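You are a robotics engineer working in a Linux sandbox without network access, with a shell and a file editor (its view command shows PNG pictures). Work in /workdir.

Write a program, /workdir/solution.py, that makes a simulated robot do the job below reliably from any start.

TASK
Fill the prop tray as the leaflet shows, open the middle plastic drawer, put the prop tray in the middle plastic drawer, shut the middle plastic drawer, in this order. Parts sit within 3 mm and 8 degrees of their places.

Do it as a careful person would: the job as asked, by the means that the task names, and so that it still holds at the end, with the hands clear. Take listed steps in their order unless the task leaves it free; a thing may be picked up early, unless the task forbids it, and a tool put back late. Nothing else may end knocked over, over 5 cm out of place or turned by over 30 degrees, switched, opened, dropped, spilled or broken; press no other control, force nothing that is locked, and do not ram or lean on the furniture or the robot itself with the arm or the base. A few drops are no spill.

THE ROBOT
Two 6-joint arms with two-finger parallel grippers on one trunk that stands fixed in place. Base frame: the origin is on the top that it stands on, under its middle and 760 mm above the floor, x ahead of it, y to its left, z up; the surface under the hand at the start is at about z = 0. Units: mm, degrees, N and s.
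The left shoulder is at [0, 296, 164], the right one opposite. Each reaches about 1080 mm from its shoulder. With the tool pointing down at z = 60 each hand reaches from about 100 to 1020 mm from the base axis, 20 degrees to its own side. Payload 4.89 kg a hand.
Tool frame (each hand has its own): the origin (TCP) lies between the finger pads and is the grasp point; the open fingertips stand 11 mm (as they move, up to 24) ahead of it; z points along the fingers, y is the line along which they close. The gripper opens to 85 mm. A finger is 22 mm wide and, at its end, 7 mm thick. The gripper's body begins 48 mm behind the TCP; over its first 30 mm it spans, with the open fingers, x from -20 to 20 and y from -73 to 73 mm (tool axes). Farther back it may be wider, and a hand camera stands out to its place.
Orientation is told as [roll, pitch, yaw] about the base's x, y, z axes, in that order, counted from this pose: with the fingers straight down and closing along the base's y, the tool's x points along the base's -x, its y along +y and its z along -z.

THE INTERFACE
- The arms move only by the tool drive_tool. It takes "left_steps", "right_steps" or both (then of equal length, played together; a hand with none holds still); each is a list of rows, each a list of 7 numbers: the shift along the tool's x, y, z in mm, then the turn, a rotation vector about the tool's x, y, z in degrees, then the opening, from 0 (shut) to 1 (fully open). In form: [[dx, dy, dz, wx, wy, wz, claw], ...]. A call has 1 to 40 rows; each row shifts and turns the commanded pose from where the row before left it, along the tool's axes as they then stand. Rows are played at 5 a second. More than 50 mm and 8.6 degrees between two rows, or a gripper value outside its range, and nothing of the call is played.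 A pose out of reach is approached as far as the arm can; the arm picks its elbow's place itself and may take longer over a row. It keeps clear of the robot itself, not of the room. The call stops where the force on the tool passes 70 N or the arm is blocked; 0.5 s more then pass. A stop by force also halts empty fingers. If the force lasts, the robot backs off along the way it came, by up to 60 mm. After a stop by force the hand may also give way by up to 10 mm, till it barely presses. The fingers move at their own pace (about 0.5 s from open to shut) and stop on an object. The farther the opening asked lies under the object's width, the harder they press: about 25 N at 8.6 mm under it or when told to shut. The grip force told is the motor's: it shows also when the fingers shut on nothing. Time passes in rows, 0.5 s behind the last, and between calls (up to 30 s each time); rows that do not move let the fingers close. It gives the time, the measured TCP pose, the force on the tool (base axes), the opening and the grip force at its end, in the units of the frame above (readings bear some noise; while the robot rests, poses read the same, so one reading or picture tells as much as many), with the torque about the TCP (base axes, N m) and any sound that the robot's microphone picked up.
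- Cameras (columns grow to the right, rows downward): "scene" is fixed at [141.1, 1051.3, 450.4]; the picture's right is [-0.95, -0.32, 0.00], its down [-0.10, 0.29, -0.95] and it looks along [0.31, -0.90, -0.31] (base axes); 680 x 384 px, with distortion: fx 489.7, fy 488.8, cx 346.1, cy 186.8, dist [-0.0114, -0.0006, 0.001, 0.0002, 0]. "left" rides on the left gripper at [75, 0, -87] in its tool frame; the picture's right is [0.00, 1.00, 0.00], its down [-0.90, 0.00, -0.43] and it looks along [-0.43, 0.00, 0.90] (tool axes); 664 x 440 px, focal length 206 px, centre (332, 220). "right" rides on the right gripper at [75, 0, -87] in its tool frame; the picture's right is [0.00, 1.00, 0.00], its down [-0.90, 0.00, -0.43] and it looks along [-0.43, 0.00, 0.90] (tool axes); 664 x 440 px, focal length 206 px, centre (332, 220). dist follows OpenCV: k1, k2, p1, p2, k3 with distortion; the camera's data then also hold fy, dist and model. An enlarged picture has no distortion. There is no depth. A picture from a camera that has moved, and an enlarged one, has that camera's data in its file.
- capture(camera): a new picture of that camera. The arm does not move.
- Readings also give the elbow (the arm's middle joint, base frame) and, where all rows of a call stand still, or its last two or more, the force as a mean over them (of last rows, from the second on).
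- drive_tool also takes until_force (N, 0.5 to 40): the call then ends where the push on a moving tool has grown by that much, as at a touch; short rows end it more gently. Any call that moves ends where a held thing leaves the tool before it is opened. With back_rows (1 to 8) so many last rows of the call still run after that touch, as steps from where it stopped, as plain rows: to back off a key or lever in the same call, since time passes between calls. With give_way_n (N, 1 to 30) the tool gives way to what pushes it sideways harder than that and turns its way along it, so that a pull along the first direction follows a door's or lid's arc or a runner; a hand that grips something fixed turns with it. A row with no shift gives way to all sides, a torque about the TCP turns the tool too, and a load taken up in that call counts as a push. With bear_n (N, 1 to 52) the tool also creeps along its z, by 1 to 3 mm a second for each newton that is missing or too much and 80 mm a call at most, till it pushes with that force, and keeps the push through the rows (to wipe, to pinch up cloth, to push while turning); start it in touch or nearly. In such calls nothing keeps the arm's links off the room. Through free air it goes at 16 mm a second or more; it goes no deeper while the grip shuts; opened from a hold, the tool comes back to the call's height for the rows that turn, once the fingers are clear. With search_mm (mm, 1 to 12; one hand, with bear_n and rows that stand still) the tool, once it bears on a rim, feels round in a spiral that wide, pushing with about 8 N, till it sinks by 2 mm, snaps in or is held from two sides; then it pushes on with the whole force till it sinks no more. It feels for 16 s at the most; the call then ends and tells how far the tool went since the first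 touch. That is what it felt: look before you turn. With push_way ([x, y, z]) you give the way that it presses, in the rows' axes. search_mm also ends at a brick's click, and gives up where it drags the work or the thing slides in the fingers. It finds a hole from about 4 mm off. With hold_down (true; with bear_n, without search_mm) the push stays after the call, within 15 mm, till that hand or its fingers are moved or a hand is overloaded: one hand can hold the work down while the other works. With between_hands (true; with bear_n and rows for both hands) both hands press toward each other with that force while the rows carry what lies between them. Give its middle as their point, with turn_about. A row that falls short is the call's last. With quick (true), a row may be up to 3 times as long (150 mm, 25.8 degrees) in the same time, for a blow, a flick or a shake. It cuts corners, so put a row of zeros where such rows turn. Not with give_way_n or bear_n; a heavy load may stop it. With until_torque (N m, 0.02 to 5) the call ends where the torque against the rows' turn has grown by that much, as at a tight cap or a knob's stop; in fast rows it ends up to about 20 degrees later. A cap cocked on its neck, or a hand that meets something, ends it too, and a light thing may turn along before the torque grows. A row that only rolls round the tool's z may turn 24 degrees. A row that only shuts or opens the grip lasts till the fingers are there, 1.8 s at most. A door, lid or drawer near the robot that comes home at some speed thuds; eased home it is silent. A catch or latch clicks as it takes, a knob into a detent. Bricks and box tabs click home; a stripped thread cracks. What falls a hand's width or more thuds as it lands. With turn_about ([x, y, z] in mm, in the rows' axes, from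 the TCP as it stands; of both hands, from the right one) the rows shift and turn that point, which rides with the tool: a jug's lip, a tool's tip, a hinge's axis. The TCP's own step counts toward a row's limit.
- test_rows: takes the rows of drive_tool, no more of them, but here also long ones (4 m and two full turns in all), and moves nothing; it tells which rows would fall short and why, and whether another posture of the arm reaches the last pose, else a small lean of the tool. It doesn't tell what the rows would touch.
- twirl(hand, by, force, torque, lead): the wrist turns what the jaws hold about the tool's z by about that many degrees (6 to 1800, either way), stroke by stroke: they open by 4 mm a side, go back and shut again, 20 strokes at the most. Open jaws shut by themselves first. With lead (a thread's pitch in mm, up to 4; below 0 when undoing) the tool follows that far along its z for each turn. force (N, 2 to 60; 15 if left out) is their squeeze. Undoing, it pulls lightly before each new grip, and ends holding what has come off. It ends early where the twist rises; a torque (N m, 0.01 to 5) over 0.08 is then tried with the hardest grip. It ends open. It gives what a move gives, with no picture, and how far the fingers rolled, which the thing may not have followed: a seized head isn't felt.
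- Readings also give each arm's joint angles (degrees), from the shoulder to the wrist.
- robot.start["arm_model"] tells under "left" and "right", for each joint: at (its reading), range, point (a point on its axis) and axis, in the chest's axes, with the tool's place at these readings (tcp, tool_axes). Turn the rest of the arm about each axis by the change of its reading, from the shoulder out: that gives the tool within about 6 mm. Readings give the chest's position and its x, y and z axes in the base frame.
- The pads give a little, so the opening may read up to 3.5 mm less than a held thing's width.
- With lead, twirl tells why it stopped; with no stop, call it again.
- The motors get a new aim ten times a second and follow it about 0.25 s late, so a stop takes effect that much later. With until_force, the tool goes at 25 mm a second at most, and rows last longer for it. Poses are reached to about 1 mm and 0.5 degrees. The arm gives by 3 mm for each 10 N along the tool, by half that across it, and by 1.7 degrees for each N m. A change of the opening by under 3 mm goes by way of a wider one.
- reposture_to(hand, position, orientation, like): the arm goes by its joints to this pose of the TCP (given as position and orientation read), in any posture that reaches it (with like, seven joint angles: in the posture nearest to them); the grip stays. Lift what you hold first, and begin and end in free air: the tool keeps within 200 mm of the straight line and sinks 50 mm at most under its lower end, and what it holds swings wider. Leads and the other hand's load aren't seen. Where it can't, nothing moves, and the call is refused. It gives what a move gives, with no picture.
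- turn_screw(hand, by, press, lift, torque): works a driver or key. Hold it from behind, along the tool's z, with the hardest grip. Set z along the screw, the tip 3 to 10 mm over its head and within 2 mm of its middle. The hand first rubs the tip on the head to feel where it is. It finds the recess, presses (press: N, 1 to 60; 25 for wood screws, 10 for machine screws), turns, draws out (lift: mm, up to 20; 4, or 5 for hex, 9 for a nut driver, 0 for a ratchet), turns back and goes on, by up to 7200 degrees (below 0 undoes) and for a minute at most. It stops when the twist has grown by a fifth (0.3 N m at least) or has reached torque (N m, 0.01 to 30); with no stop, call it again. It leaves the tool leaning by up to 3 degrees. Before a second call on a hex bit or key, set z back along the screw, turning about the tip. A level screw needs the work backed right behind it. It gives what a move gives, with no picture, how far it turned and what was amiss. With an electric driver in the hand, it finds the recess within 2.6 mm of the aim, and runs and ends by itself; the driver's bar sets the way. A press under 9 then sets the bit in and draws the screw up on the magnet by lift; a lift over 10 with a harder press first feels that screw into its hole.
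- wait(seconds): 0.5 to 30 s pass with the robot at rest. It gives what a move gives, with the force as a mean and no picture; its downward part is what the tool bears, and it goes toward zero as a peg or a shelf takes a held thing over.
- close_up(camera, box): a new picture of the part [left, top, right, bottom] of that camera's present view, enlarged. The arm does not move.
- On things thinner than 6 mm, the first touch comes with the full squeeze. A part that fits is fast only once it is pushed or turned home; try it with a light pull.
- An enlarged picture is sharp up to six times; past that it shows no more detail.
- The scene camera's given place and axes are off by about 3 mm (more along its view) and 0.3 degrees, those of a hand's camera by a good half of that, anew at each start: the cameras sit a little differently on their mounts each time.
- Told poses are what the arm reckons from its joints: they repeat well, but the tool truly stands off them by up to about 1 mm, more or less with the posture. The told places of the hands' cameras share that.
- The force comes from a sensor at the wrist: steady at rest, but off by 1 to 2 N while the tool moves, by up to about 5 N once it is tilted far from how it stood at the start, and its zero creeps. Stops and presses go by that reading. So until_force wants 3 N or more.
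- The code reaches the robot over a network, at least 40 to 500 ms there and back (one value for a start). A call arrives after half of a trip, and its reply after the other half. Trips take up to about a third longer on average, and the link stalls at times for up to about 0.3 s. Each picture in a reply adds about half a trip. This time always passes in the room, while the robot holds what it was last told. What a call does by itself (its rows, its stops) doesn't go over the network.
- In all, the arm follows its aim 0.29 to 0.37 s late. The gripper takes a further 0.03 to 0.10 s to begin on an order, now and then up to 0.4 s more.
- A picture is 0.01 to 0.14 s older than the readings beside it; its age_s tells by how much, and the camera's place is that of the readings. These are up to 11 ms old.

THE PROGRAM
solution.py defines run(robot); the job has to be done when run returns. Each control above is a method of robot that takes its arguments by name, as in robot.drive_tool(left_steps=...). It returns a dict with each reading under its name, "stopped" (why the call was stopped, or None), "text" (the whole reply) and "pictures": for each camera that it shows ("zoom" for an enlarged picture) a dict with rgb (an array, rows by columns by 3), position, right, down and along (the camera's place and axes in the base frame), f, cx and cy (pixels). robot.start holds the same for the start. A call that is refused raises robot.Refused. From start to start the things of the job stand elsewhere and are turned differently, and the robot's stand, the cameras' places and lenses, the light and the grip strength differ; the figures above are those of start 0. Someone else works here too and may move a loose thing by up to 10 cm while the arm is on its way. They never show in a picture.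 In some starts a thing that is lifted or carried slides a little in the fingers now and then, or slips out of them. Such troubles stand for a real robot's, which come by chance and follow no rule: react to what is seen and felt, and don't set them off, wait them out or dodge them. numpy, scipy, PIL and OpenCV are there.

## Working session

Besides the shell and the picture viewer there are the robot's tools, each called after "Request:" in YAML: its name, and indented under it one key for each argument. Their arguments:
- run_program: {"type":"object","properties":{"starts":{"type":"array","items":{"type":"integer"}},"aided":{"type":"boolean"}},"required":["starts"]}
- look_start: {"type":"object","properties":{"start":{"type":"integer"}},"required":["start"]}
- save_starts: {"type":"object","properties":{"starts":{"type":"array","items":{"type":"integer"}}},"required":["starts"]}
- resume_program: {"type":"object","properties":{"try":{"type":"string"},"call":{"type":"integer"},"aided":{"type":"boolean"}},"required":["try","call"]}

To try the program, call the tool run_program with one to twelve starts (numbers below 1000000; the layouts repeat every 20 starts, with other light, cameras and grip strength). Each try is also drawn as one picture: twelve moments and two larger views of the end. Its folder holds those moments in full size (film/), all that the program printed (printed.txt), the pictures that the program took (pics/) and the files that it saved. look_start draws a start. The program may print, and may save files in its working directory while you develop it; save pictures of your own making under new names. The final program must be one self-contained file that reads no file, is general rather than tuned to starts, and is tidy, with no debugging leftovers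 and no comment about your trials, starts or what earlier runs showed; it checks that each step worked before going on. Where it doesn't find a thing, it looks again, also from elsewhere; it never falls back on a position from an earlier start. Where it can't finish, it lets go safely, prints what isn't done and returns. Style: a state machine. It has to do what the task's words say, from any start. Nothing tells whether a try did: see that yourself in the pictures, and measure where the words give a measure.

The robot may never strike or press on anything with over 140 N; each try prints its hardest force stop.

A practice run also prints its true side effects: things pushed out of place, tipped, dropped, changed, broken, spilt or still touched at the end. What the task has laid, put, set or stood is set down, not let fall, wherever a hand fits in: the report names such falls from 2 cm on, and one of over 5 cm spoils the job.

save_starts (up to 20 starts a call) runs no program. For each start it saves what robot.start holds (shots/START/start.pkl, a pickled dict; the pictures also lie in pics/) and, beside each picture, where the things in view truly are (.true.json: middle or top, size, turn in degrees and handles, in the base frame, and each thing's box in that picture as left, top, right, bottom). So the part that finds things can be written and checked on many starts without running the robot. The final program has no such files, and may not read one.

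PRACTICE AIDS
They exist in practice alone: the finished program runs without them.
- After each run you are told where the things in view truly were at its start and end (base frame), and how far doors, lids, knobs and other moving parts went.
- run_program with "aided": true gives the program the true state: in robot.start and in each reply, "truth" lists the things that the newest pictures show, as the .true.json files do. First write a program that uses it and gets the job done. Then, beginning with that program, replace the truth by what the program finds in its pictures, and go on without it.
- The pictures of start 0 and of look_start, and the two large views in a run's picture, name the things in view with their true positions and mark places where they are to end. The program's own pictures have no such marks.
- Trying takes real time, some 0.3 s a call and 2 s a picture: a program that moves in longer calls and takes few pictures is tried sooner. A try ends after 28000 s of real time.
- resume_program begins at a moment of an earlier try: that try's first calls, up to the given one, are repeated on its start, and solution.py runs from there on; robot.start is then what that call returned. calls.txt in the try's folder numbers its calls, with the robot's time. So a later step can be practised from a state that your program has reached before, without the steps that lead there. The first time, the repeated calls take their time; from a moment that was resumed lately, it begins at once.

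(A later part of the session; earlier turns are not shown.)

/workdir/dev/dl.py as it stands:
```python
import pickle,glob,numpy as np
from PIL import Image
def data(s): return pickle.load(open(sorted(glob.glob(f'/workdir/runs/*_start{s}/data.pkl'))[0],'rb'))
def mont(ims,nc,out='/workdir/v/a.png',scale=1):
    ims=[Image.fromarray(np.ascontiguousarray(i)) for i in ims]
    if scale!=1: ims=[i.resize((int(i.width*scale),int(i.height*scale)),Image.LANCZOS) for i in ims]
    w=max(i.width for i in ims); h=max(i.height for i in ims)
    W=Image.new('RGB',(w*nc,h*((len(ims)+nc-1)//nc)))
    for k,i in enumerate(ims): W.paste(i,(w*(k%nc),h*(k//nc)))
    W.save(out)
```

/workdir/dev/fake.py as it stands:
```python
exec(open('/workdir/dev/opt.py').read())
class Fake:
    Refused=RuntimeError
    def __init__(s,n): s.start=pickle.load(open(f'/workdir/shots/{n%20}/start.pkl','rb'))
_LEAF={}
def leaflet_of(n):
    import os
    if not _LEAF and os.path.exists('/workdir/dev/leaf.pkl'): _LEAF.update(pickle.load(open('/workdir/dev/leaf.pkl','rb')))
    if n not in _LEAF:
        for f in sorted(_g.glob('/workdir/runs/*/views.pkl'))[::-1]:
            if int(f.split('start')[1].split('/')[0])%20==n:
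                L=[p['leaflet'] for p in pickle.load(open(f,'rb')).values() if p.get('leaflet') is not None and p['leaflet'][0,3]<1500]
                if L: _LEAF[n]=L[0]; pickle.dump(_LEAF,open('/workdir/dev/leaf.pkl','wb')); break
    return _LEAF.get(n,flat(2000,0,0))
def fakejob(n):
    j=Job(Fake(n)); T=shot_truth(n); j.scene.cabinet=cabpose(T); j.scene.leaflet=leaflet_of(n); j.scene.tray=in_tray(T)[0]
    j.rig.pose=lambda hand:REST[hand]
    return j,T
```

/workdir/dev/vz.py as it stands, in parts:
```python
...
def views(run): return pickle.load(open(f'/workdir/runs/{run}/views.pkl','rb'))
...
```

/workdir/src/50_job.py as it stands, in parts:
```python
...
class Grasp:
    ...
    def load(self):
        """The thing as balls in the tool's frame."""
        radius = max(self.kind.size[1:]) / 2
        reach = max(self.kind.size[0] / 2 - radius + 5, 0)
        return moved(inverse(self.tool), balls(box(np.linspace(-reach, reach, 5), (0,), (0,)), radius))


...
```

Request:
resume_program:
  try: "036_start43"
  call: 244
  aided: true

```text
start 43: the program ran to its end; ended at 549 s after 42 calls; force stops 0; side effects: prop tray is still touched; prop tray was dropped, not set down; prop tray was let fall 9 cm into its place; picture: runs/044_start43/film.png
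truly, at the start (base frame, mm): prop tray middle [290.0, -40.0, 28.0], turned -172.0 degrees; long divider middle [476.0, 4.0, 22.0], turned -92.0 degrees; long divider middle [521.0, 3.0, 22.0], turned -92.0 degrees; short divider middle [566.0, 1.0, 22.0], turned -92.0 degrees; toy carrot middle [287.0, -344.0, 20.0], turned -53.0 degrees; toy eggplant middle [254.0, -237.0, 16.0], turned -161.0 degrees; toy pepper middle [346.0, -478.0, 22.0], turned 112.0 degrees; toy lemon middle [485.0, -510.0, 25.0], turned 107.0 degrees; flat wooden bar middle [390.0, -192.0, 8.0], turned 115.0 degrees; coffee pod middle [609.0, -223.0, 22.0], turned 42.0 degrees; toy carrot middle [443.0, 194.0, 20.0], turned 25.0 degrees; toy eggplant middle [312.0, 186.0, 16.0], turned -134.0 degrees; toy lemon middle [385.0, 394.0, 25.0], turned -149.0 degrees; coffee pod middle [436.0, 283.0, 22.0], turned 87.0 degrees; middle plastic drawer middle [765.0, -529.0, 136.0], slid to 0.0 (shut 0.0, open 210.0); middle plastic drawer inside top [725.0, -504.0, 122.0], turned -123.0 degrees
truly, at the end (base frame, mm): prop tray middle [286.0, -37.0, 28.0], turned -173.0 degrees; long divider middle [324.0, -4.0, 14.0], turned -173.0 degrees; long divider middle [331.0, -60.0, 14.0], turned -173.0 degrees; short divider middle [218.0, -17.0, 14.0], turned -173.0 degrees; toy pepper middle [323.0, -90.0, 26.0], turned -172.0 degrees; flat wooden bar middle [221.0, -45.0, 12.0], turned -173.0 degrees; coffee pod middle [609.0, -223.0, 22.0], turned 42.0 degrees; toy carrot middle [315.0, 25.0, 24.0], turned -173.0 degrees; toy eggplant middle [324.0, -32.0, 20.0], turned -173.0 degrees; toy lemon middle [212.0, 13.0, 29.0], turned -173.0 degrees; coffee pod middle [232.0, -103.0, 26.0],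 turned 54.0 degrees; middle plastic drawer middle [593.0, -419.0, 136.0], slid to 203.3 (shut 0.0, open 210.0); middle plastic drawer inside top [553.0, -393.0, 122.0], turned -123.0 degrees; small screwdriver middle [486.0, -203.0, 7.0], turned -43.0 degrees; divider holder middle [521.0, 3.0, 11.0], turned -92.0 degrees; marker middle [591.0, -105.0, 9.0], turned -7.0 degrees
truly, parts that move: middle plastic drawer slides from 0 (shut) to 210 (open) mm: 0 at the start, 0 to 203.3 on the way, 203.3 at the end
15 div(-41,-29,14;0,t0) div(-41,28,14;0,t0) div(64,-29,14;0,t0) pep(-42,58,26;1,t0) bar(64,0,12;0,t0) car(-40,-59,24;0,t0) egg(-40,-0,20;0,t0) lem(64,-58,29;1,t0) pod(64,58,26;47,t0)
25 div(-41,-29,14;0,t0) div(-40,28,14;0,t0) div(64,-29,14;0,t0) pep(-42,58,26;1,t0) bar(64,0,12;0,t0) car(-40,-59,24;0,t0) egg(-40,-0,20;0,t0) lem(64,-58,29;1,t0) pod(64,58,26;47,t0)
35 div(-41,-29,14;0,t0) div(-40,28,14;0,t0) div(64,-29,14;0,t0) pep(-39,57,26;1,t0) bar(64,0,12;0,t0) car(-40,-59,24;0,t0) egg(-40,-0,20;0,t0) lem(64,-58,29;1,t0) pod(63,58,26;47,t0)
50 div(-41,-29,14;0,t0) div(-41,28,14;0,t0) div(64,-28,14;0,t0) pep(-37,57,26;1,t0) bar(64,0,12;0,t0) car(-39,-59,24;0,t0) egg(-40,-0,20;0,t0) lem(65,-58,29;1,t0) pod(63,58,26;47,t0)
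70 div(-41,-29,14;0,t0) div(-40,29,14;0,t0) div(64,-29,14;0,t0) pep(-34,58,26;0,t0) bar(64,-1,12;0,t0) car(-40,-58,24;-1,t0) egg(-39,0,20;0,t0) lem(65,-60,29;0,t0) pod(63,58,26;47,t0)
90 div(-40,-29,14;0,t0) div(-41,27,14;0,t0) div(64,-29,14;0,t0) pep(-30,56,26;1,t0) bar(64,-1,12;0,t0) car(-37,-59,24;0,t0) egg(-38,-1,20;0,t0) lem(66,-60,29;1,t0) pod(62,58,26;47,t0)
```

```bash
cd /workdir; cat dev/vz.py | head -40; cat dev/replay.py; python3 - <<'E'
import pickle
for r in ('042_start70','042_start62','036_start44','042_start61'):
    V=pickle.load(open(f'/workdir/runs/{r}/views.pkl','rb'))
    print(r,[(k,V[k]['place']) for k in V if 'search' in V[k]['who']][::3])
E
```

```text
import glob as _g
for _f in sorted(_g.glob('/workdir/src/*.py')): exec(compile(open(_f).read(),_f,'exec'))
exec(open('/workdir/dev/dl.py').read())
np.set_printoptions(precision=2,suppress=True,linewidth=220)
def draw(view,items,img=None):
    img=(view.rgb*255).astype(np.uint8).copy() if img is None else img
    for hulls,pose in items:
        pts,_=outline(view,hulls,pose,1.0)
        for u,v in np.round(view.project(pts)).astype(int):
            if 0<=u<img.shape[1] and 0<=v<img.shape[0]: img[v,u]=(0,255,255)
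    return img
def tpose(t,z=None): return flat(*t['centre'][:2],t['yaw'],t['centre'][2] if z is None else z)
def six(T): return np.r_[T[:3,3],rotation_of(T)]
STARTS=sorted({int(f.split('start')[1].split('/')[0]) for f in _g.glob('/workdir/runs/*_start*/data.pkl')})
def drawfit(view,hulls,paint,pose,reach=4,img=None,tol=1.2):
    img=(view.rgb*255).astype(np.uint8).copy() if img is None else img
    pts,n=outline(view,hulls,pose,1.5); px=view.project(pts); k=view.sample(view.open,px)>.99
    if not k.any(): return img
    o,ok=find_edges(view,paint,px[k],n[k],reach)
    for (u,v),a,b in zip(px[k],o,ok): cv2.circle(img,(int(round(u)),int(round(v))),1,(255,0,255) if not b else (0,255,0) if abs(a)<tol else (255,0,0) if a>0 else (0,128,255),-1)
    return img
def mounts(D): return {h:fit_mount(D[h+'_fing1']).pose for h in HANDS}
KINDS={'carrot':CARROT,'eggplant':EGGPLANT,'lemon':LEMON,'pod':POD,'pepper':PEPPER,'bar':BAR}
def cabpose(T):
    d=[t for t in T if t['name']=='middle plastic drawer'][0]; i=[t for t in T if t['name']=='middle plastic drawer inside']
    v=np.array(d['centre'][:2])-d['handles'][0][:2]
    return flat(*d['handles'][0][:2],np.degrees(np.arctan2(v[1],v[0])))
def shot_truth(s):
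    import json
    out=[]
    for f in _g.glob(f'/workdir/shots/{s%20}/pics/*.true.json'):
        j=json.load(open(f)); j=j['things'] if isinstance(j,dict) else j
        for t in j:
            t.pop('box',None)
            if t not in out: out.append(t)
    return out
def views(run): return pickle.load(open(f'/workdir/runs/{run}/views.pkl','rb'))
def mkview(p): return View(p,p['mount'],min(max(p['gap'],0),85))
exec(open('/workdir/dev/fake.py').read())
import re
def job_at(run,n):
    """an offline Job as it stood at call n of a run"""
    s=int(run.split('start')[1]); j=Job(Fake(s)); V=views(run)
    ks=[k for k in V if k<=n]; p=V[ks[-1]]
    c=j.scene; c.cabinet,c.leaflet,c.tray=p['cabinet'],p['leaflet'],p['tray']; j.place=LEAFLET[p['place'] or 0]
    c.views=[mkview(V[k]) for k in ks if V[k]['who'].split('/')[-1]=='survey' and V[k]['f']<210][-4:]; c.rack=find_rack(c.views); c.filled={LEAFLET[i]:np.eye(4) for i in p.get('filled') or []}
    R=dict(j.rig.reading)
    for l in open(f'/workdir/runs/{run}/log.txt'):
        m=re.match(r'#(\d+) \S+ \S+ ([lr]) n\d+ (\{.*?\})? *(\[.*?\]) (\[.*?\]).*gap (\S+)',l)
        if m and int(m[1])<=n:
            h={'l':'left','r':'right'}[m[2]]; R[h+'_position']=eval(m[4]); R[h+'_orientation']=eval(m[5]); R[h+'_finger_gap']=float(m[6]); j.hand=h
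    j.rig.reading=R; j.rig.aim={h:j.rig.pose(h) for h in HANDS}
    return j,V
def why(room,pose):
    po=room.arm.posture(pose)
    if po is None: return 'out of reach'
    (arm,travel),hand=po,moved(pose,room.hand); body=np.vstack([hand,arm+(0,0,0,5)])
    return dict(travel=round(travel),other=round(spacing(body,room.other_arm)-20),self=round(min(spacing(hand,arm[6:]),spacing(arm[:6],arm[14:]))),low=round((arm[:6,2]-arm[:6,3]).min()-CLUTTER_TOP),solids=[round(s.spacing(body)) for s in room.solids])
042_start70 [(129, 3), (210, 4), (352, 5), (405, 6), (443, 7), (494, 8)]
042_start62 [(103, 3), (155, 4), (193, 5), (270, 6), (380, 7), (491, 8)]
036_start44 [(177, 6), (344, 7), (372, 7), (403, 7), (431, 7), (461, 7), (489, 7), (519, 7), (547, 7), (577, 7), (605, 7)]
042_start61 [(108, 3), (147, 4), (213, 5), (251, 6), (447, 6), (477, 6), (507, 6), (537, 6), (567, 6), (597, 6)]
```

```bash
cd /workdir && ls && wc -l src/* && cat build.sh
```

```text
build.sh
chk.py
cmp.py
dev
fin.py
held.py
inhand.py
intray.py
last.py
lg.sh
mont.py
pics
roll.py
runs
shots
slides.py
solution.py
src
st.sh
start0
summ.py
sv.py
trayerr.py
v
   87 src/00_head.py
  114 src/10_shapes.py
  221 src/20_vision.py
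  198 src/25_find.py
  199 src/30_arm.py
  109 src/40_rig.py
   88 src/45_scene.py
  896 src/50_job.py
 1912 total
#!/bin/sh
# ./build.sh dev [experiment.py] | ./build.sh final
cd /workdir
if [ "$1" = final ]; then cat src/*.py | grep -v '^ *print("   ' > solution.py; else cat src/*.py dev/wrap.py $2 > solution.py; fi
python3 -c "exec(open('solution.py').read())" && wc -l solution.py
```

```bash
cd /workdir && sed -n 1,480p src/50_job.py
```

```text
# ---------------------------------------------------------------- the job

CELL_WIDTH = 54.6                 # between two dividers
TRAVEL = 205.0                    # how far the drawer is pulled out
PULL_POINT = shift(-2, 0, 185.7)  # in the cabinet's frame, with the drawer shut
PUSH_POINT = shift(-5, 0, 179)    # likewise
TRAY_STOWED = shift(120, 0, 122)  # likewise
TRAY_TAB = shift(23, 0, 30)       # where the fingertips end when they hold the tray

REST = {"left": flat(380, 430, 0, 400) @ DOWN, "right": flat(400, -380, 0, 400) @ DOWN}
LOOKOUTS = (((340, 240, 0), (560, 215, 0)),  # rounds of x, y to the hand's own side, and twist
            ((420, 130, -45), (620, 300, 40)),
            ((400, 420, 45), (660, 110, -70)))
PATIENCE = 60  # states that may pass without progress


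class State(Enum):
    SURVEY = auto()
    INSPECT = auto()
    PICK = auto()
    PLACE = auto()
    ADJUST = auto()
    ROLL_BACK = auto()
    OPEN = auto()
    STOW = auto()
    SHUT = auto()
    RECOVER = auto()
    SEARCH = auto()
    DRAW_OUT = auto()
    SLIDE_CLEAR = auto()
    HAND_OVER = auto()
    SET_ASIDE = auto()
    WITHDRAW = auto()
    END = auto()


@dataclass
class Grasp:
    hand: str
    kind: Kind
    thing: np.ndarray     # the thing's pose before it is taken
    tool: np.ndarray      # the tool's pose in the thing's frame
    width: float          # the thing's width between the fingers
    gap: float            # their opening on the way in
    direct: bool = False  # whether the thing can go to its place in this grasp

    @property
    def load(self):
        """The thing as balls in the tool's frame."""
        radius = max(self.kind.size[1:]) / 2
        reach = max(self.kind.size[0] / 2 - radius + 5, 0)
        return moved(inverse(self.tool), balls(box(np.linspace(-reach, reach, 5), (0,), (0,)), radius))


def bounds(kind, pose, margin):
    return apply(pose, block(*(np.array(kind.size) + 2 * margin)))


def nearest_turn(kind, pose, like):
    """Of the poses in which a thing looks the same, the one that is turned most like another."""
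    return pose @ turn(z=round(yaw_of(inverse(pose) @ like) / kind.period) * kind.period)


def width_across(kind, spin):
    return kind.size[0] if spin % 180 == 90 else kind.width


def tool_on(kind, spin, slide=0.0, pitch=0.0, roll=0.0, higher=0.0):
    """A tool's pose in the frame of the thing that it holds."""
    return (shift(kind.grip_x + slide, 0, higher) @ turn(z=spin) @ turn(x=roll) @ turn(y=pitch) @ DOWN
            @ shift(z=-kind.grip_z - tip_reach(width_across(kind, spin))))


def tips_on(kind, tool):
    """The tool at the height at which its shut fingertips lie on top of the thing."""
    return at_height(tool, kind.size[2] / 2 + tip_reach(0))


def holds_on(kind):
    """The ways to hold a thing, the plainest first: pitch, roll, spin, slide along it and extra height."""
    if kind in STRIPS:
        end = kind.size[0] / 2 - 11
        slides = (20, -20, end, -end) if kind is TOPPLED[SHORT] else (0, end / 2, -end / 2, end, -end)
        return itertools.product((0,), (0,), (0, 180), slides, (0,))
    return itertools.product((0, -20, 20, -35, 35, -50, 50), (0,) if kind in (BAR, POD) else (0, -15, 15, -30, 30),
                             range(0, 360, {POD: 30, BAR: 90}.get(kind, 180)),
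                             (0, -16, 16) if kind is BAR else (0,), (0,) if kind is BAR else (0, 6))


def backed_off(pose, height=100.0):
    """The pose on the tool's own axis from which it comes in."""
    return pose @ shift(z=min((height - pose[2, 3]) / min(pose[2, 2], -0.3), 0))


def sloped(slope):
    """The tool pointing along x and so far below level, with its camera on top."""
    return turn(y=slope - 90) @ DOWN @ turn(z=180)


def finger_skin(gap):
    """Points on the outside of the fingers and their links, in the tool's frame."""
    half, tip = gap / 2, tip_reach(gap)
    side = np.vstack([box((-12, 0, 12), (half + 3, half + 9), (tip,)), box((-11, 11), (half + 15,), (tip - 9, tip - 26)),
                      box((-14, 0, 14), (half + 22, half + 34), (tip - 41,)), box((-12, 12), (half + 40,), (tip - 54,))])
    return np.vstack([side, side * (1, -1, 1)])


class Job:
    """The state machine.  Each state is a method that returns the next state, or raises Trouble."""

    def __init__(self, robot):
        self.rig, self.scene = Rig(robot), Scene()
        self.hand = "right"  # the hand at work
        self.place = None    # the place that is being filled
        self.grasp = None    # how its part is held
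        self.lost = {}       # kind: the spot near which a part has gone astray
        self.stray = None    # the form and pose of such a part, once it is found
        self.missed = []     # tool poses at which a grasp has failed
        self.nudges = dict.fromkeys(LEAFLET, 0)
        self.visits = dict.fromkeys(State, 0)  # since the last progress
        self.stowed = self.shut = False

    def run(self, state=State.SURVEY):
        steps = {State.SURVEY: self.survey, State.INSPECT: self.inspect, State.PICK: self.pick,
                 State.PLACE: self.put_in_place, State.ADJUST: self.adjust, State.ROLL_BACK: self.roll_back,
                 State.OPEN: self.open_drawer, State.STOW: self.stow, State.SHUT: self.shut_drawer,
                 State.RECOVER: self.recover, State.SEARCH: self.search, State.DRAW_OUT: self.draw_out,
                 State.SLIDE_CLEAR: self.slide_clear, State.HAND_OVER: self.hand_over,
                 State.SET_ASIDE: self.set_aside, State.WITHDRAW: self.withdraw}
        progress = 0
        while state is not State.END:
            if len(self.scene.filled) + self.stowed > progress:
                progress, self.visits = len(self.scene.filled) + self.stowed, dict.fromkeys(State, 0)
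            if sum(self.visits.values()) > PATIENCE:
                state = State.WITHDRAW
            self.visits[state] += 1
            print("   state", state.name)
            try:
                state = steps[state]()
            except (Trouble, self.rig.robot.Refused) as trouble:
                print(f"{state.name}: {trouble}")
                state = State.END if state is State.WITHDRAW else State.RECOVER
        self.report()

    def report(self):
        filled = self.scene.filled
        undone = [f"the {place.kind.name} is not in its place" for place in LEAFLET
                  if place not in filled or length(filled[place][:2, 3]) > 3 or abs(yaw_of(filled[place])) > 8]
        if not self.stowed:
            undone.append("the tray is not in the drawer")
        if self.scene.drawer_out and not self.shut:
            undone.append("the drawer is not shut")
        print("Not done: " + "; ".join(undone) if undone else "The job is done.")

    # ---- moving about

    def room(self, hand, gap=None, load=NO_LOAD, without=(), other_at=None):
        rig, other = self.rig, OTHER[hand]
        pose = rig.pose(other) if other_at is None else other_at
        posture = rig.arms[other].posture(pose)
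        other_arm = np.vstack([moved(pose, hand_balls(rig.gap(other))), posture[0] if posture else NO_LOAD])
        solids = [solid for name, solid in self.scene.furniture().items() if name not in without]
        return Room(rig.arms[hand], other_arm, solids, rig.gap(hand) if gap is None else gap, load)

    def free_room(self, hand, gap, **options):
        """The room that a hand has once the other one rests."""
        return self.room(hand, gap, other_at=REST[OTHER[hand]], **options)

    def can_bring(self, hand, goal, gap=FULL_GAP):
        return self.free_room(hand, gap).route(self.rig.pose(hand), goal) is not None

    def travel(self, hand, goal, load=NO_LOAD):
        floor = 340.0 if self.scene.cabinet is None or self.scene.leaflet is None else CLUTTER_TOP
        path = self.room(hand, load=load).route(self.rig.aim[hand], goal, floor)
        if path is None:
            raise Trouble(f"no way for the {hand} hand")
        self.expect_free(self.rig.follow(hand, path))

    def park(self, hand):
        if apart(self.rig.pose(hand), REST[hand]) > 10:
            self.travel(hand, REST[hand])

    def bring(self, hand, goal, gap=FULL_GAP):
        """Take an empty hand to a pose, with the other one out of its way."""
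        self.park(OTHER[hand])
        self.hand = hand
        if self.rig.opening[hand] != gap:
            self.rig.grip(hand, gap)
        self.travel(hand, goal)

    def turn_wrist(self, hand, flipped):
        """Flip the wrist or flip it back, high over the table and with the tool pointing across the arm."""
        side = SIDE[hand]
        ends = {False: flat(520, 100 * side, 0, 420) @ turn(x=-40 * side) @ DOWN,
                True: flat(580, 60 * side, -55 * side, 480) @ sloped(10)}
        if self.rig.arms[hand].flipped != flipped:
            self.bring(hand, ends[not flipped])
            self.rig.reposture(hand, ends[flipped], flipped)
        if self.rig.arms[hand].flipped != flipped:
            raise Trouble("the wrist has not turned over")

    def bring_camera(self, poses):
        """Bring either hand to the first of these poses that there is room for."""
        for pose, hand in itertools.product(poses, (self.hand, OTHER[self.hand])):
            if self.free_room(hand, FULL_GAP).allows([pose]) and self.can_bring(hand, pose):
                return self.bring(hand, pose)
        raise Trouble("no camera can be brought to look")

    def hover(self, points, twists):
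        """Bring a camera over the first point that there is room for, with the TCP at that height."""
        self.bring_camera([shift(*point) @ turn(z=twist) @ shift(MOUNT[0, 3]) @ DOWN
                           for point in points for twist in twists])

    @staticmethod
    def expect_free(stopped):
        if stopped:
            raise Trouble(stopped)

    def expect_held(self):
        if not self.rig.holds(self.hand):
            raise Trouble(f"the {self.grasp.kind.name} has slipped out")

    def feel_to(self, goal, step=5.0, force=5.0):
        """Move in a straight line where nothing should be in the way."""
        self.expect_free(self.rig.move(self.hand, goal, step, until_force=force))

    def come_down(self, pose, heights):
        """Go down to a pose in stages: each makes up for what the arm lagged behind in the one before."""
        for height in heights:
            self.feel_to(shift(z=height) @ pose)

    def touch_down(self, pose, force=4.0):
        """Lower the fingertips until they press on something.  Returns how far over the pose they meet it."""
        self.rig.move(self.hand, shift(z=2) @ pose, 5, until_force=6)
        self.rig.rest(self.hand, 8, bear_n=force)
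        return (self.rig.pose(self.hand) - pose)[2, 3]

    def set_down(self, pose):
        """Lower what is held the last bit, until it rests; ease the grip, let go and draw back."""
        rig, hand = self.rig, self.hand
        if rig.move(hand, shift(z=0.3) @ pose, 1.2, until_force=3):
            rig.move(hand, shift(z=0.8) @ rig.aim[hand])
        print("   set", (rig.pose(hand) - pose)[:3, 3])
        if rig.opening[hand] < rig.gap(hand) - 8:
            rig.grip(hand, rig.gap(hand) - 3.5)
        self.let_go(3.3)

    def let_go(self, wider):
        rig, hand = self.rig, self.hand
        rig.grip(hand, max(rig.gap(hand) + wider, 12))
        self.grasp = None
        self.expect_free(rig.move(hand, rig.aim[hand] @ shift(z=-50), 7))

    def drag(self, start, end):
        """Slide a flat thing along under the shut fingertips, where they cannot get round it."""
        rig, hand = self.rig, self.hand
        self.bring(hand, start @ shift(z=-60), 0)
        if self.touch_down(start) > 4:
            raise Trouble("something is in the way of the fingertips")
        rig.move(hand, at_height(end, rig.aim[hand][2, 3]), 1 + apart(start, end) / 25, bear_n=5)
        self.expect_free(rig.move(hand, shift(z=6) @ rig.aim[hand], 2))
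        self.expect_free(rig.move(hand, rig.aim[hand] @ shift(z=-55)))

    # ---- looking round

    def survey(self):
        """Look over the whole table; where that has not helped, also from elsewhere."""
        scene, rounds, views = self.scene, self.visits[State.SURVEY], []
        for hand in sorted(HANDS, key=lambda hand: abs(self.rig.pose(hand)[1, 3])):
            self.park(hand)
        for hand, (x, y, twist) in itertools.product(HANDS, LOOKOUTS[0] + LOOKOUTS[1 + rounds % 2] * (rounds > 1)):
            self.bring(hand, flat(x, SIDE[hand] * y, SIDE[hand] * twist, 400) @ DOWN)
            views.append(self.rig.look(hand))
        scene.views = views
        if scene.cabinet is None or scene.leaflet is None:
            scene.cabinet, scene.leaflet = find_cabinet(views), find_leaflet(views)
            if scene.cabinet is None or scene.leaflet is None:
                raise Trouble("the cabinet or the leaflet is not to be seen")
            scene.cabinet = find_cabinet([*views, self.look_down_front()])
        rack, tray = find_rack(views), find_tray(views, scene.tray if scene.filled else None)
        if rack is None or tray is None or scene.cabinet is None:
            raise Trouble("the rack, the tray or the cabinet is not to be seen")
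        scene.rack, scene.tray = rack, tray
        wanted = {place.kind for place in LEAFLET if place not in scene.filled}
        screens = [*scene.screens(), apply(tray, box((-106, 106), (-88, 88), (0, 45)))]
        scene.stock = {kind: find_toys(views, kind, screens) for kind in wanted if kind not in DIVIDERS}
        if wanted.intersection(DIVIDERS):
            self.hover([rack[:3, 3] + 300 * UP], (0, 45, -45))
            found = find_dividers(self.rig.look(self.hand, apply(rack, box((-75, 75), (-70, 70), (0, 35)))), rack)
            scene.stock.update({kind: [pose for other, pose in found if other is kind] for kind in DIVIDERS})
        return State.INSPECT

    def look_down_front(self):
        self.hover(apply(self.scene.cabinet, [(HANDLE[:, 0].min(), 0, 375)]),
                   yaw_of(self.scene.cabinet) + np.array([0, 30, -30, 60, -60, 180]))
        return self.rig.look(self.hand)

    def locate_cabinet(self):
        scene = self.scene
        drawer = apply(scene.cabinet, box((-scene.drawer_out, 20), (-122, 122), (184,)))
        fit = fit_outline([self.look_down_front()], CABINET_BODY, "white", scene.cabinet, reach=25,
                          hidden=[drawer] if scene.drawer_out > 15 else [])
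        print("   cabinet", np.round([*(inverse(scene.cabinet) @ fit.pose)[:2, 3], yaw_of(inverse(scene.cabinet) @ fit.pose), fit.support], 2))
        if fit.support < 0.45:
            raise Trouble("the cabinet is not made out")
        scene.cabinet = fit.pose

    def over_tray(self, twist):
        """The tool's pose from which its camera sees the whole rim."""
        return shift(*self.scene.tray[:3, 3]) @ turn(z=twist) @ shift(45, 0, 160) @ DOWN

    def tall_toys(self, tray):
        return [apply(tray @ place.pose, 1.1 * place.kind.points)
                for place in (*self.scene.filled, self.place) if place.kind.size[2] > 35]

    def locate_tray(self, hidden=()):
        """Look at the tray from over it, and follow it if it has been moved."""
        scene = self.scene
        for _ in range(3):
            view = self.rig.look(self.hand, apply(scene.tray, box((-115, 115), (-97, 97), (0, 30))))
            fit = fit_tray([view], scene.tray, [*hidden, *self.tall_toys(scene.tray), apply(scene.cabinet, TOP_HANDLE)])
            print("   tray", np.round([*(inverse(scene.tray) @ fit.pose)[:2, 3], yaw_of(inverse(scene.tray) @ fit.pose), fit.support, fit.seen], 2))
            if fit.support > 0.55:
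                scene.tray = fit.pose
                return view
            found = None if self.stowed else find_tray([self.rig.look(self.hand)], scene.tray)
            if found is None:
                break
            scene.tray = found
            self.travel(self.hand, self.over_tray(lean_and_twist(self.rig.pose(self.hand))[1]))
        raise Trouble("the tray is not where it was")

    def go_over_tray(self):
        twist = yaw_of(self.scene.cabinet) if self.stowed else lean_and_twist(self.rig.pose(self.hand))[1]
        for hand, extra in itertools.product((self.hand, OTHER[self.hand]), (0, 180, 90, -90)):
            if self.can_bring(hand, self.over_tray(twist + extra)):
                return self.bring(hand, self.over_tray(twist + extra))
        raise Trouble("no camera can be brought over the tray")

    def inspect(self):
        """See how the parts lie in the tray, and choose what to do next."""
        scene = self.scene
        if scene.filled:
            self.go_over_tray()
            view = self.locate_tray()
            for place in list(scene.filled):
                target = scene.tray @ place.pose
                if place.kind in DIVIDERS:
                    fit = fit_divider([view], place.kind, target, slack=(0.5, 3, 0, 0, 0, 2))
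                else:
                    fit = fit_part([view], place.kind, target, reach=12,
                                   hidden=[apply(scene.tray, TAB_BODY), apply(scene.cabinet, TOP_HANDLE)])
                miss = inverse(target) @ fit.pose
                print("   sits", place.kind.name, np.round([*miss[:2, 3], yaw_of(miss), fit.support], 2))
                if fit.support > 0.45 and (place.kind not in DIVIDERS or length(miss[:2, 3]) < 2):
                    scene.filled[place] = miss
                elif not self.stowed and (place.kind not in DIVIDERS or place is self.place):
                    del scene.filled[place]
                    self.lost[place.kind] = target[:3, 3]
        for self.place in LEAFLET:
            if self.place not in scene.filled:
                return State.SEARCH if self.place.kind in self.lost else State.PICK
            miss, nudges = scene.filled[self.place], self.nudges[self.place]
            allowed = 2.6 if scene.drawer_out or nudges > 2 else 1.8
            amiss = length(miss[:2, 3]) > allowed or abs(yaw_of(miss)) > 2.5 * allowed
            if amiss and nudges < 6 and self.place.kind not in DIVIDERS:
                if not self.stowed or self.place.y == 0:  # in the drawer, open fingers fit the middle row alone
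                    return State.ADJUST
                if self.place.kind in (CARROT, LEMON) and abs(miss[1, 3]) > 1.5:
                    return State.ROLL_BACK
        return State.SHUT if self.stowed else State.STOW if scene.drawer_out > TRAVEL - 10 else State.OPEN

    # ---- filling the tray

    def placings(self, room, tool):
        """The poses in the tray's frame in which a part that is held so can be put in its place."""
        poses = [self.place.pose @ turn(z=extra) for extra in range(0, 360, max(self.place.kind.period, 30))]
        ends = [(pose, self.scene.tray @ pose @ tool) for pose in poses if abs((pose @ tool)[0, 0]) > 0.95]
        return [pose for pose, end in ends if room.allows([end, backed_off(end)], 0)]

    def way_to_tray(self, grasp, start):
        """The shortest route over the tray with a part, and its pose in the tray; None if there is none."""
        room = self.free_room(grasp.hand, grasp.width, load=grasp.load)
        for extra in (0, 30, -30):
            ways = [(room.route(start, self.over_tray(lean_and_twist(self.scene.tray @ pose @ grasp.tool)[1] + extra)),
                     pose) for pose in self.placings(room, grasp.tool)]
            if any(route for route, _ in ways):
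                return min((way for way in ways if way[0]), key=lambda way: len(way[0]))
        return None

    def grasps(self, kind, thing):
        """Ways to take a thing, each with its cost."""
        room_for = functools.cache(self.free_room)
        fittings = [solid for solid in self.scene.fittings() if solid.distances(thing[None, :3, 3])[0] > 0]
        taken = apply(thing, 1.1 * kind.body)
        for (pitch, roll, spin, slide, higher), play in itertools.product(holds_on(kind), (20, 10, 6)):
            tool, width = tool_on(kind, spin, slide, pitch, roll, higher), width_across(kind, spin)
            pose, gap = thing @ tool, width + play
            hands = [hand for hand in HANDS if room_for(hand, gap).allows([pose], 5, 0)
                     and room_for(hand, FULL_GAP).allows([backed_off(pose), backed_off(pose, 140)], 5)]
            if not hands or (aside := leeway(fittings, hand_balls(gap), [pose, pose @ shift(z=-10)])) < 0.5:
                continue
            again = sum(apart(pose, old) < 6 and askew(pose, old) < 12 for old in self.missed)
            cost = (25 * self.scene.crowding(apply(pose, finger_skin(gap)), taken) + 150 * again + 20 - play
                    + abs(pitch) + 2 * abs(roll) + abs(slide) + 5 * higher + 15 * max(0, 3 - aside))
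            for hand in hands:
                room = room_for(hand, gap)
                direct = kind is self.place.kind and pitch == roll == slide == 0 and bool(self.placings(room, tool))
                yield (cost + 100 * (not direct) + 2 * max(0, 25 - room.clearance(pose)) + 8 * (hand != self.hand)
                       + abs(length(pose[:2, 3] - room.arm.base[:2]) - 480) / 20,
                       Grasp(hand, kind, thing, tool, width, gap, direct))

    def choose_grasp(self, parts):
        """The best way to take any of these parts (form and pose), or None."""
        options = []
        for rank, (kind, thing) in enumerate(parts):
            spare = any(apart(thing, pose) < 30 for pose in self.scene.spares)
            for cost, grasp in self.grasps(kind, thing):
                if grasp.tool[2, 2] > -0.99 and any(option[0] < 100 for option in options):
                    break
                options.append((cost + 15 * rank + 1000 * spare, grasp))
        for cost, grasp in sorted(options, key=lambda option: option[0])[:40]:
            pose = grasp.thing @ grasp.tool
            if self.can_bring(grasp.hand, backed_off(pose)) and (
                    not grasp.direct or self.way_to_tray(grasp, backed_off(pose, 110))):
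                print("   grasp", grasp.kind.name, grasp.hand, round(cost), grasp.direct, grasp.gap, np.round(grasp.thing[:3, 3]), np.round(grasp.tool[:3, 3]))
                return grasp
        return None

    def sight(self, kind, thing):
        """Where the thing under the hand is now, or None."""
        view, screens = self.rig.look(self.hand, bounds(kind, thing, 20)), self.scene.screens()
        near = [] if self.stray or kind in STRIPS else [
            pose for pose in find_toys([view], kind, screens) if apart(pose, thing) < 60]
        if kind in DIVIDERS:
            fit = fit_divider([view], kind, thing, reach=6)
        else:
            fit = fit_part([view], kind, near[0] if near else thing, hidden=screens[:2])
        print("   sight", np.round([*(inverse(thing) @ fit.pose)[:2, 3], yaw_of(inverse(thing) @ fit.pose), fit.support], 2))
        return nearest_turn(kind, fit.pose, thing) if near or fit.support > 0.65 else None

    def pick(self):
        rig, scene = self.rig, self.scene
        if self.stray and scene.under_cabinet(apply(self.stray[1], self.stray[0].points)):
            return State.DRAW_OUT
        stock = scene.stock.setdefault(self.place.kind, [])
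        grasp = self.choose_grasp([self.stray] if self.stray else [(self.place.kind, pose) for pose in stock])
        if grasp is None:
            if self.stray:
                return State.SLIDE_CLEAR
            self.lost[self.place.kind] = (stock[0] if stock else scene.cabinet)[:3, 3]
            raise Trouble(f"no {self.place.kind.name} is in sight and in reach")
        hand, kind = grasp.hand, grasp.kind
        stock[:] = [pose for pose in stock if apart(pose, grasp.thing) > 10]
        if kind not in STRIPS:
            scene.spares += stock
        self.bring(hand, backed_off(grasp.thing @ grasp.tool))
        thing = self.sight(kind, grasp.thing)
        if thing is not None and max(apart(thing, grasp.thing), askew(thing, grasp.thing)) > 8:
            self.stray = kind, thing
            return State.PICK
        self.missed.append(grasp.thing @ grasp.tool)
        self.lost[self.place.kind], self.stray = grasp.thing[:3, 3], None
        if thing is None:
            raise Trouble(f"the {kind.name} is not where it was")
        pose = thing @ grasp.tool
        rig.opening[hand] = grasp.gap
        self.expect_free(rig.move(hand, backed_off(pose, 90), 3))
        if kind in TOPPLED.values():
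            felt = self.touch_down(pose)
            if felt > 5:
                raise Trouble("something is in the way of the fingertips")
            thing = shift(z=felt + 0.3 + tip_reach(grasp.width) - tip_reach(grasp.gap)) @ thing
            rig.move(hand, thing @ grasp.tool)
        else:
            self.feel_to(pose)
        rig.grip(hand, 0)
        if not max(grasp.width - 6, 1.5) < rig.gap(hand) < grasp.width + 5:
            raise Trouble(f"the fingers did not close on the {kind.name}")
        self.grasp = replace(grasp, thing=thing, tool=inverse(thing) @ rig.pose(hand))
```

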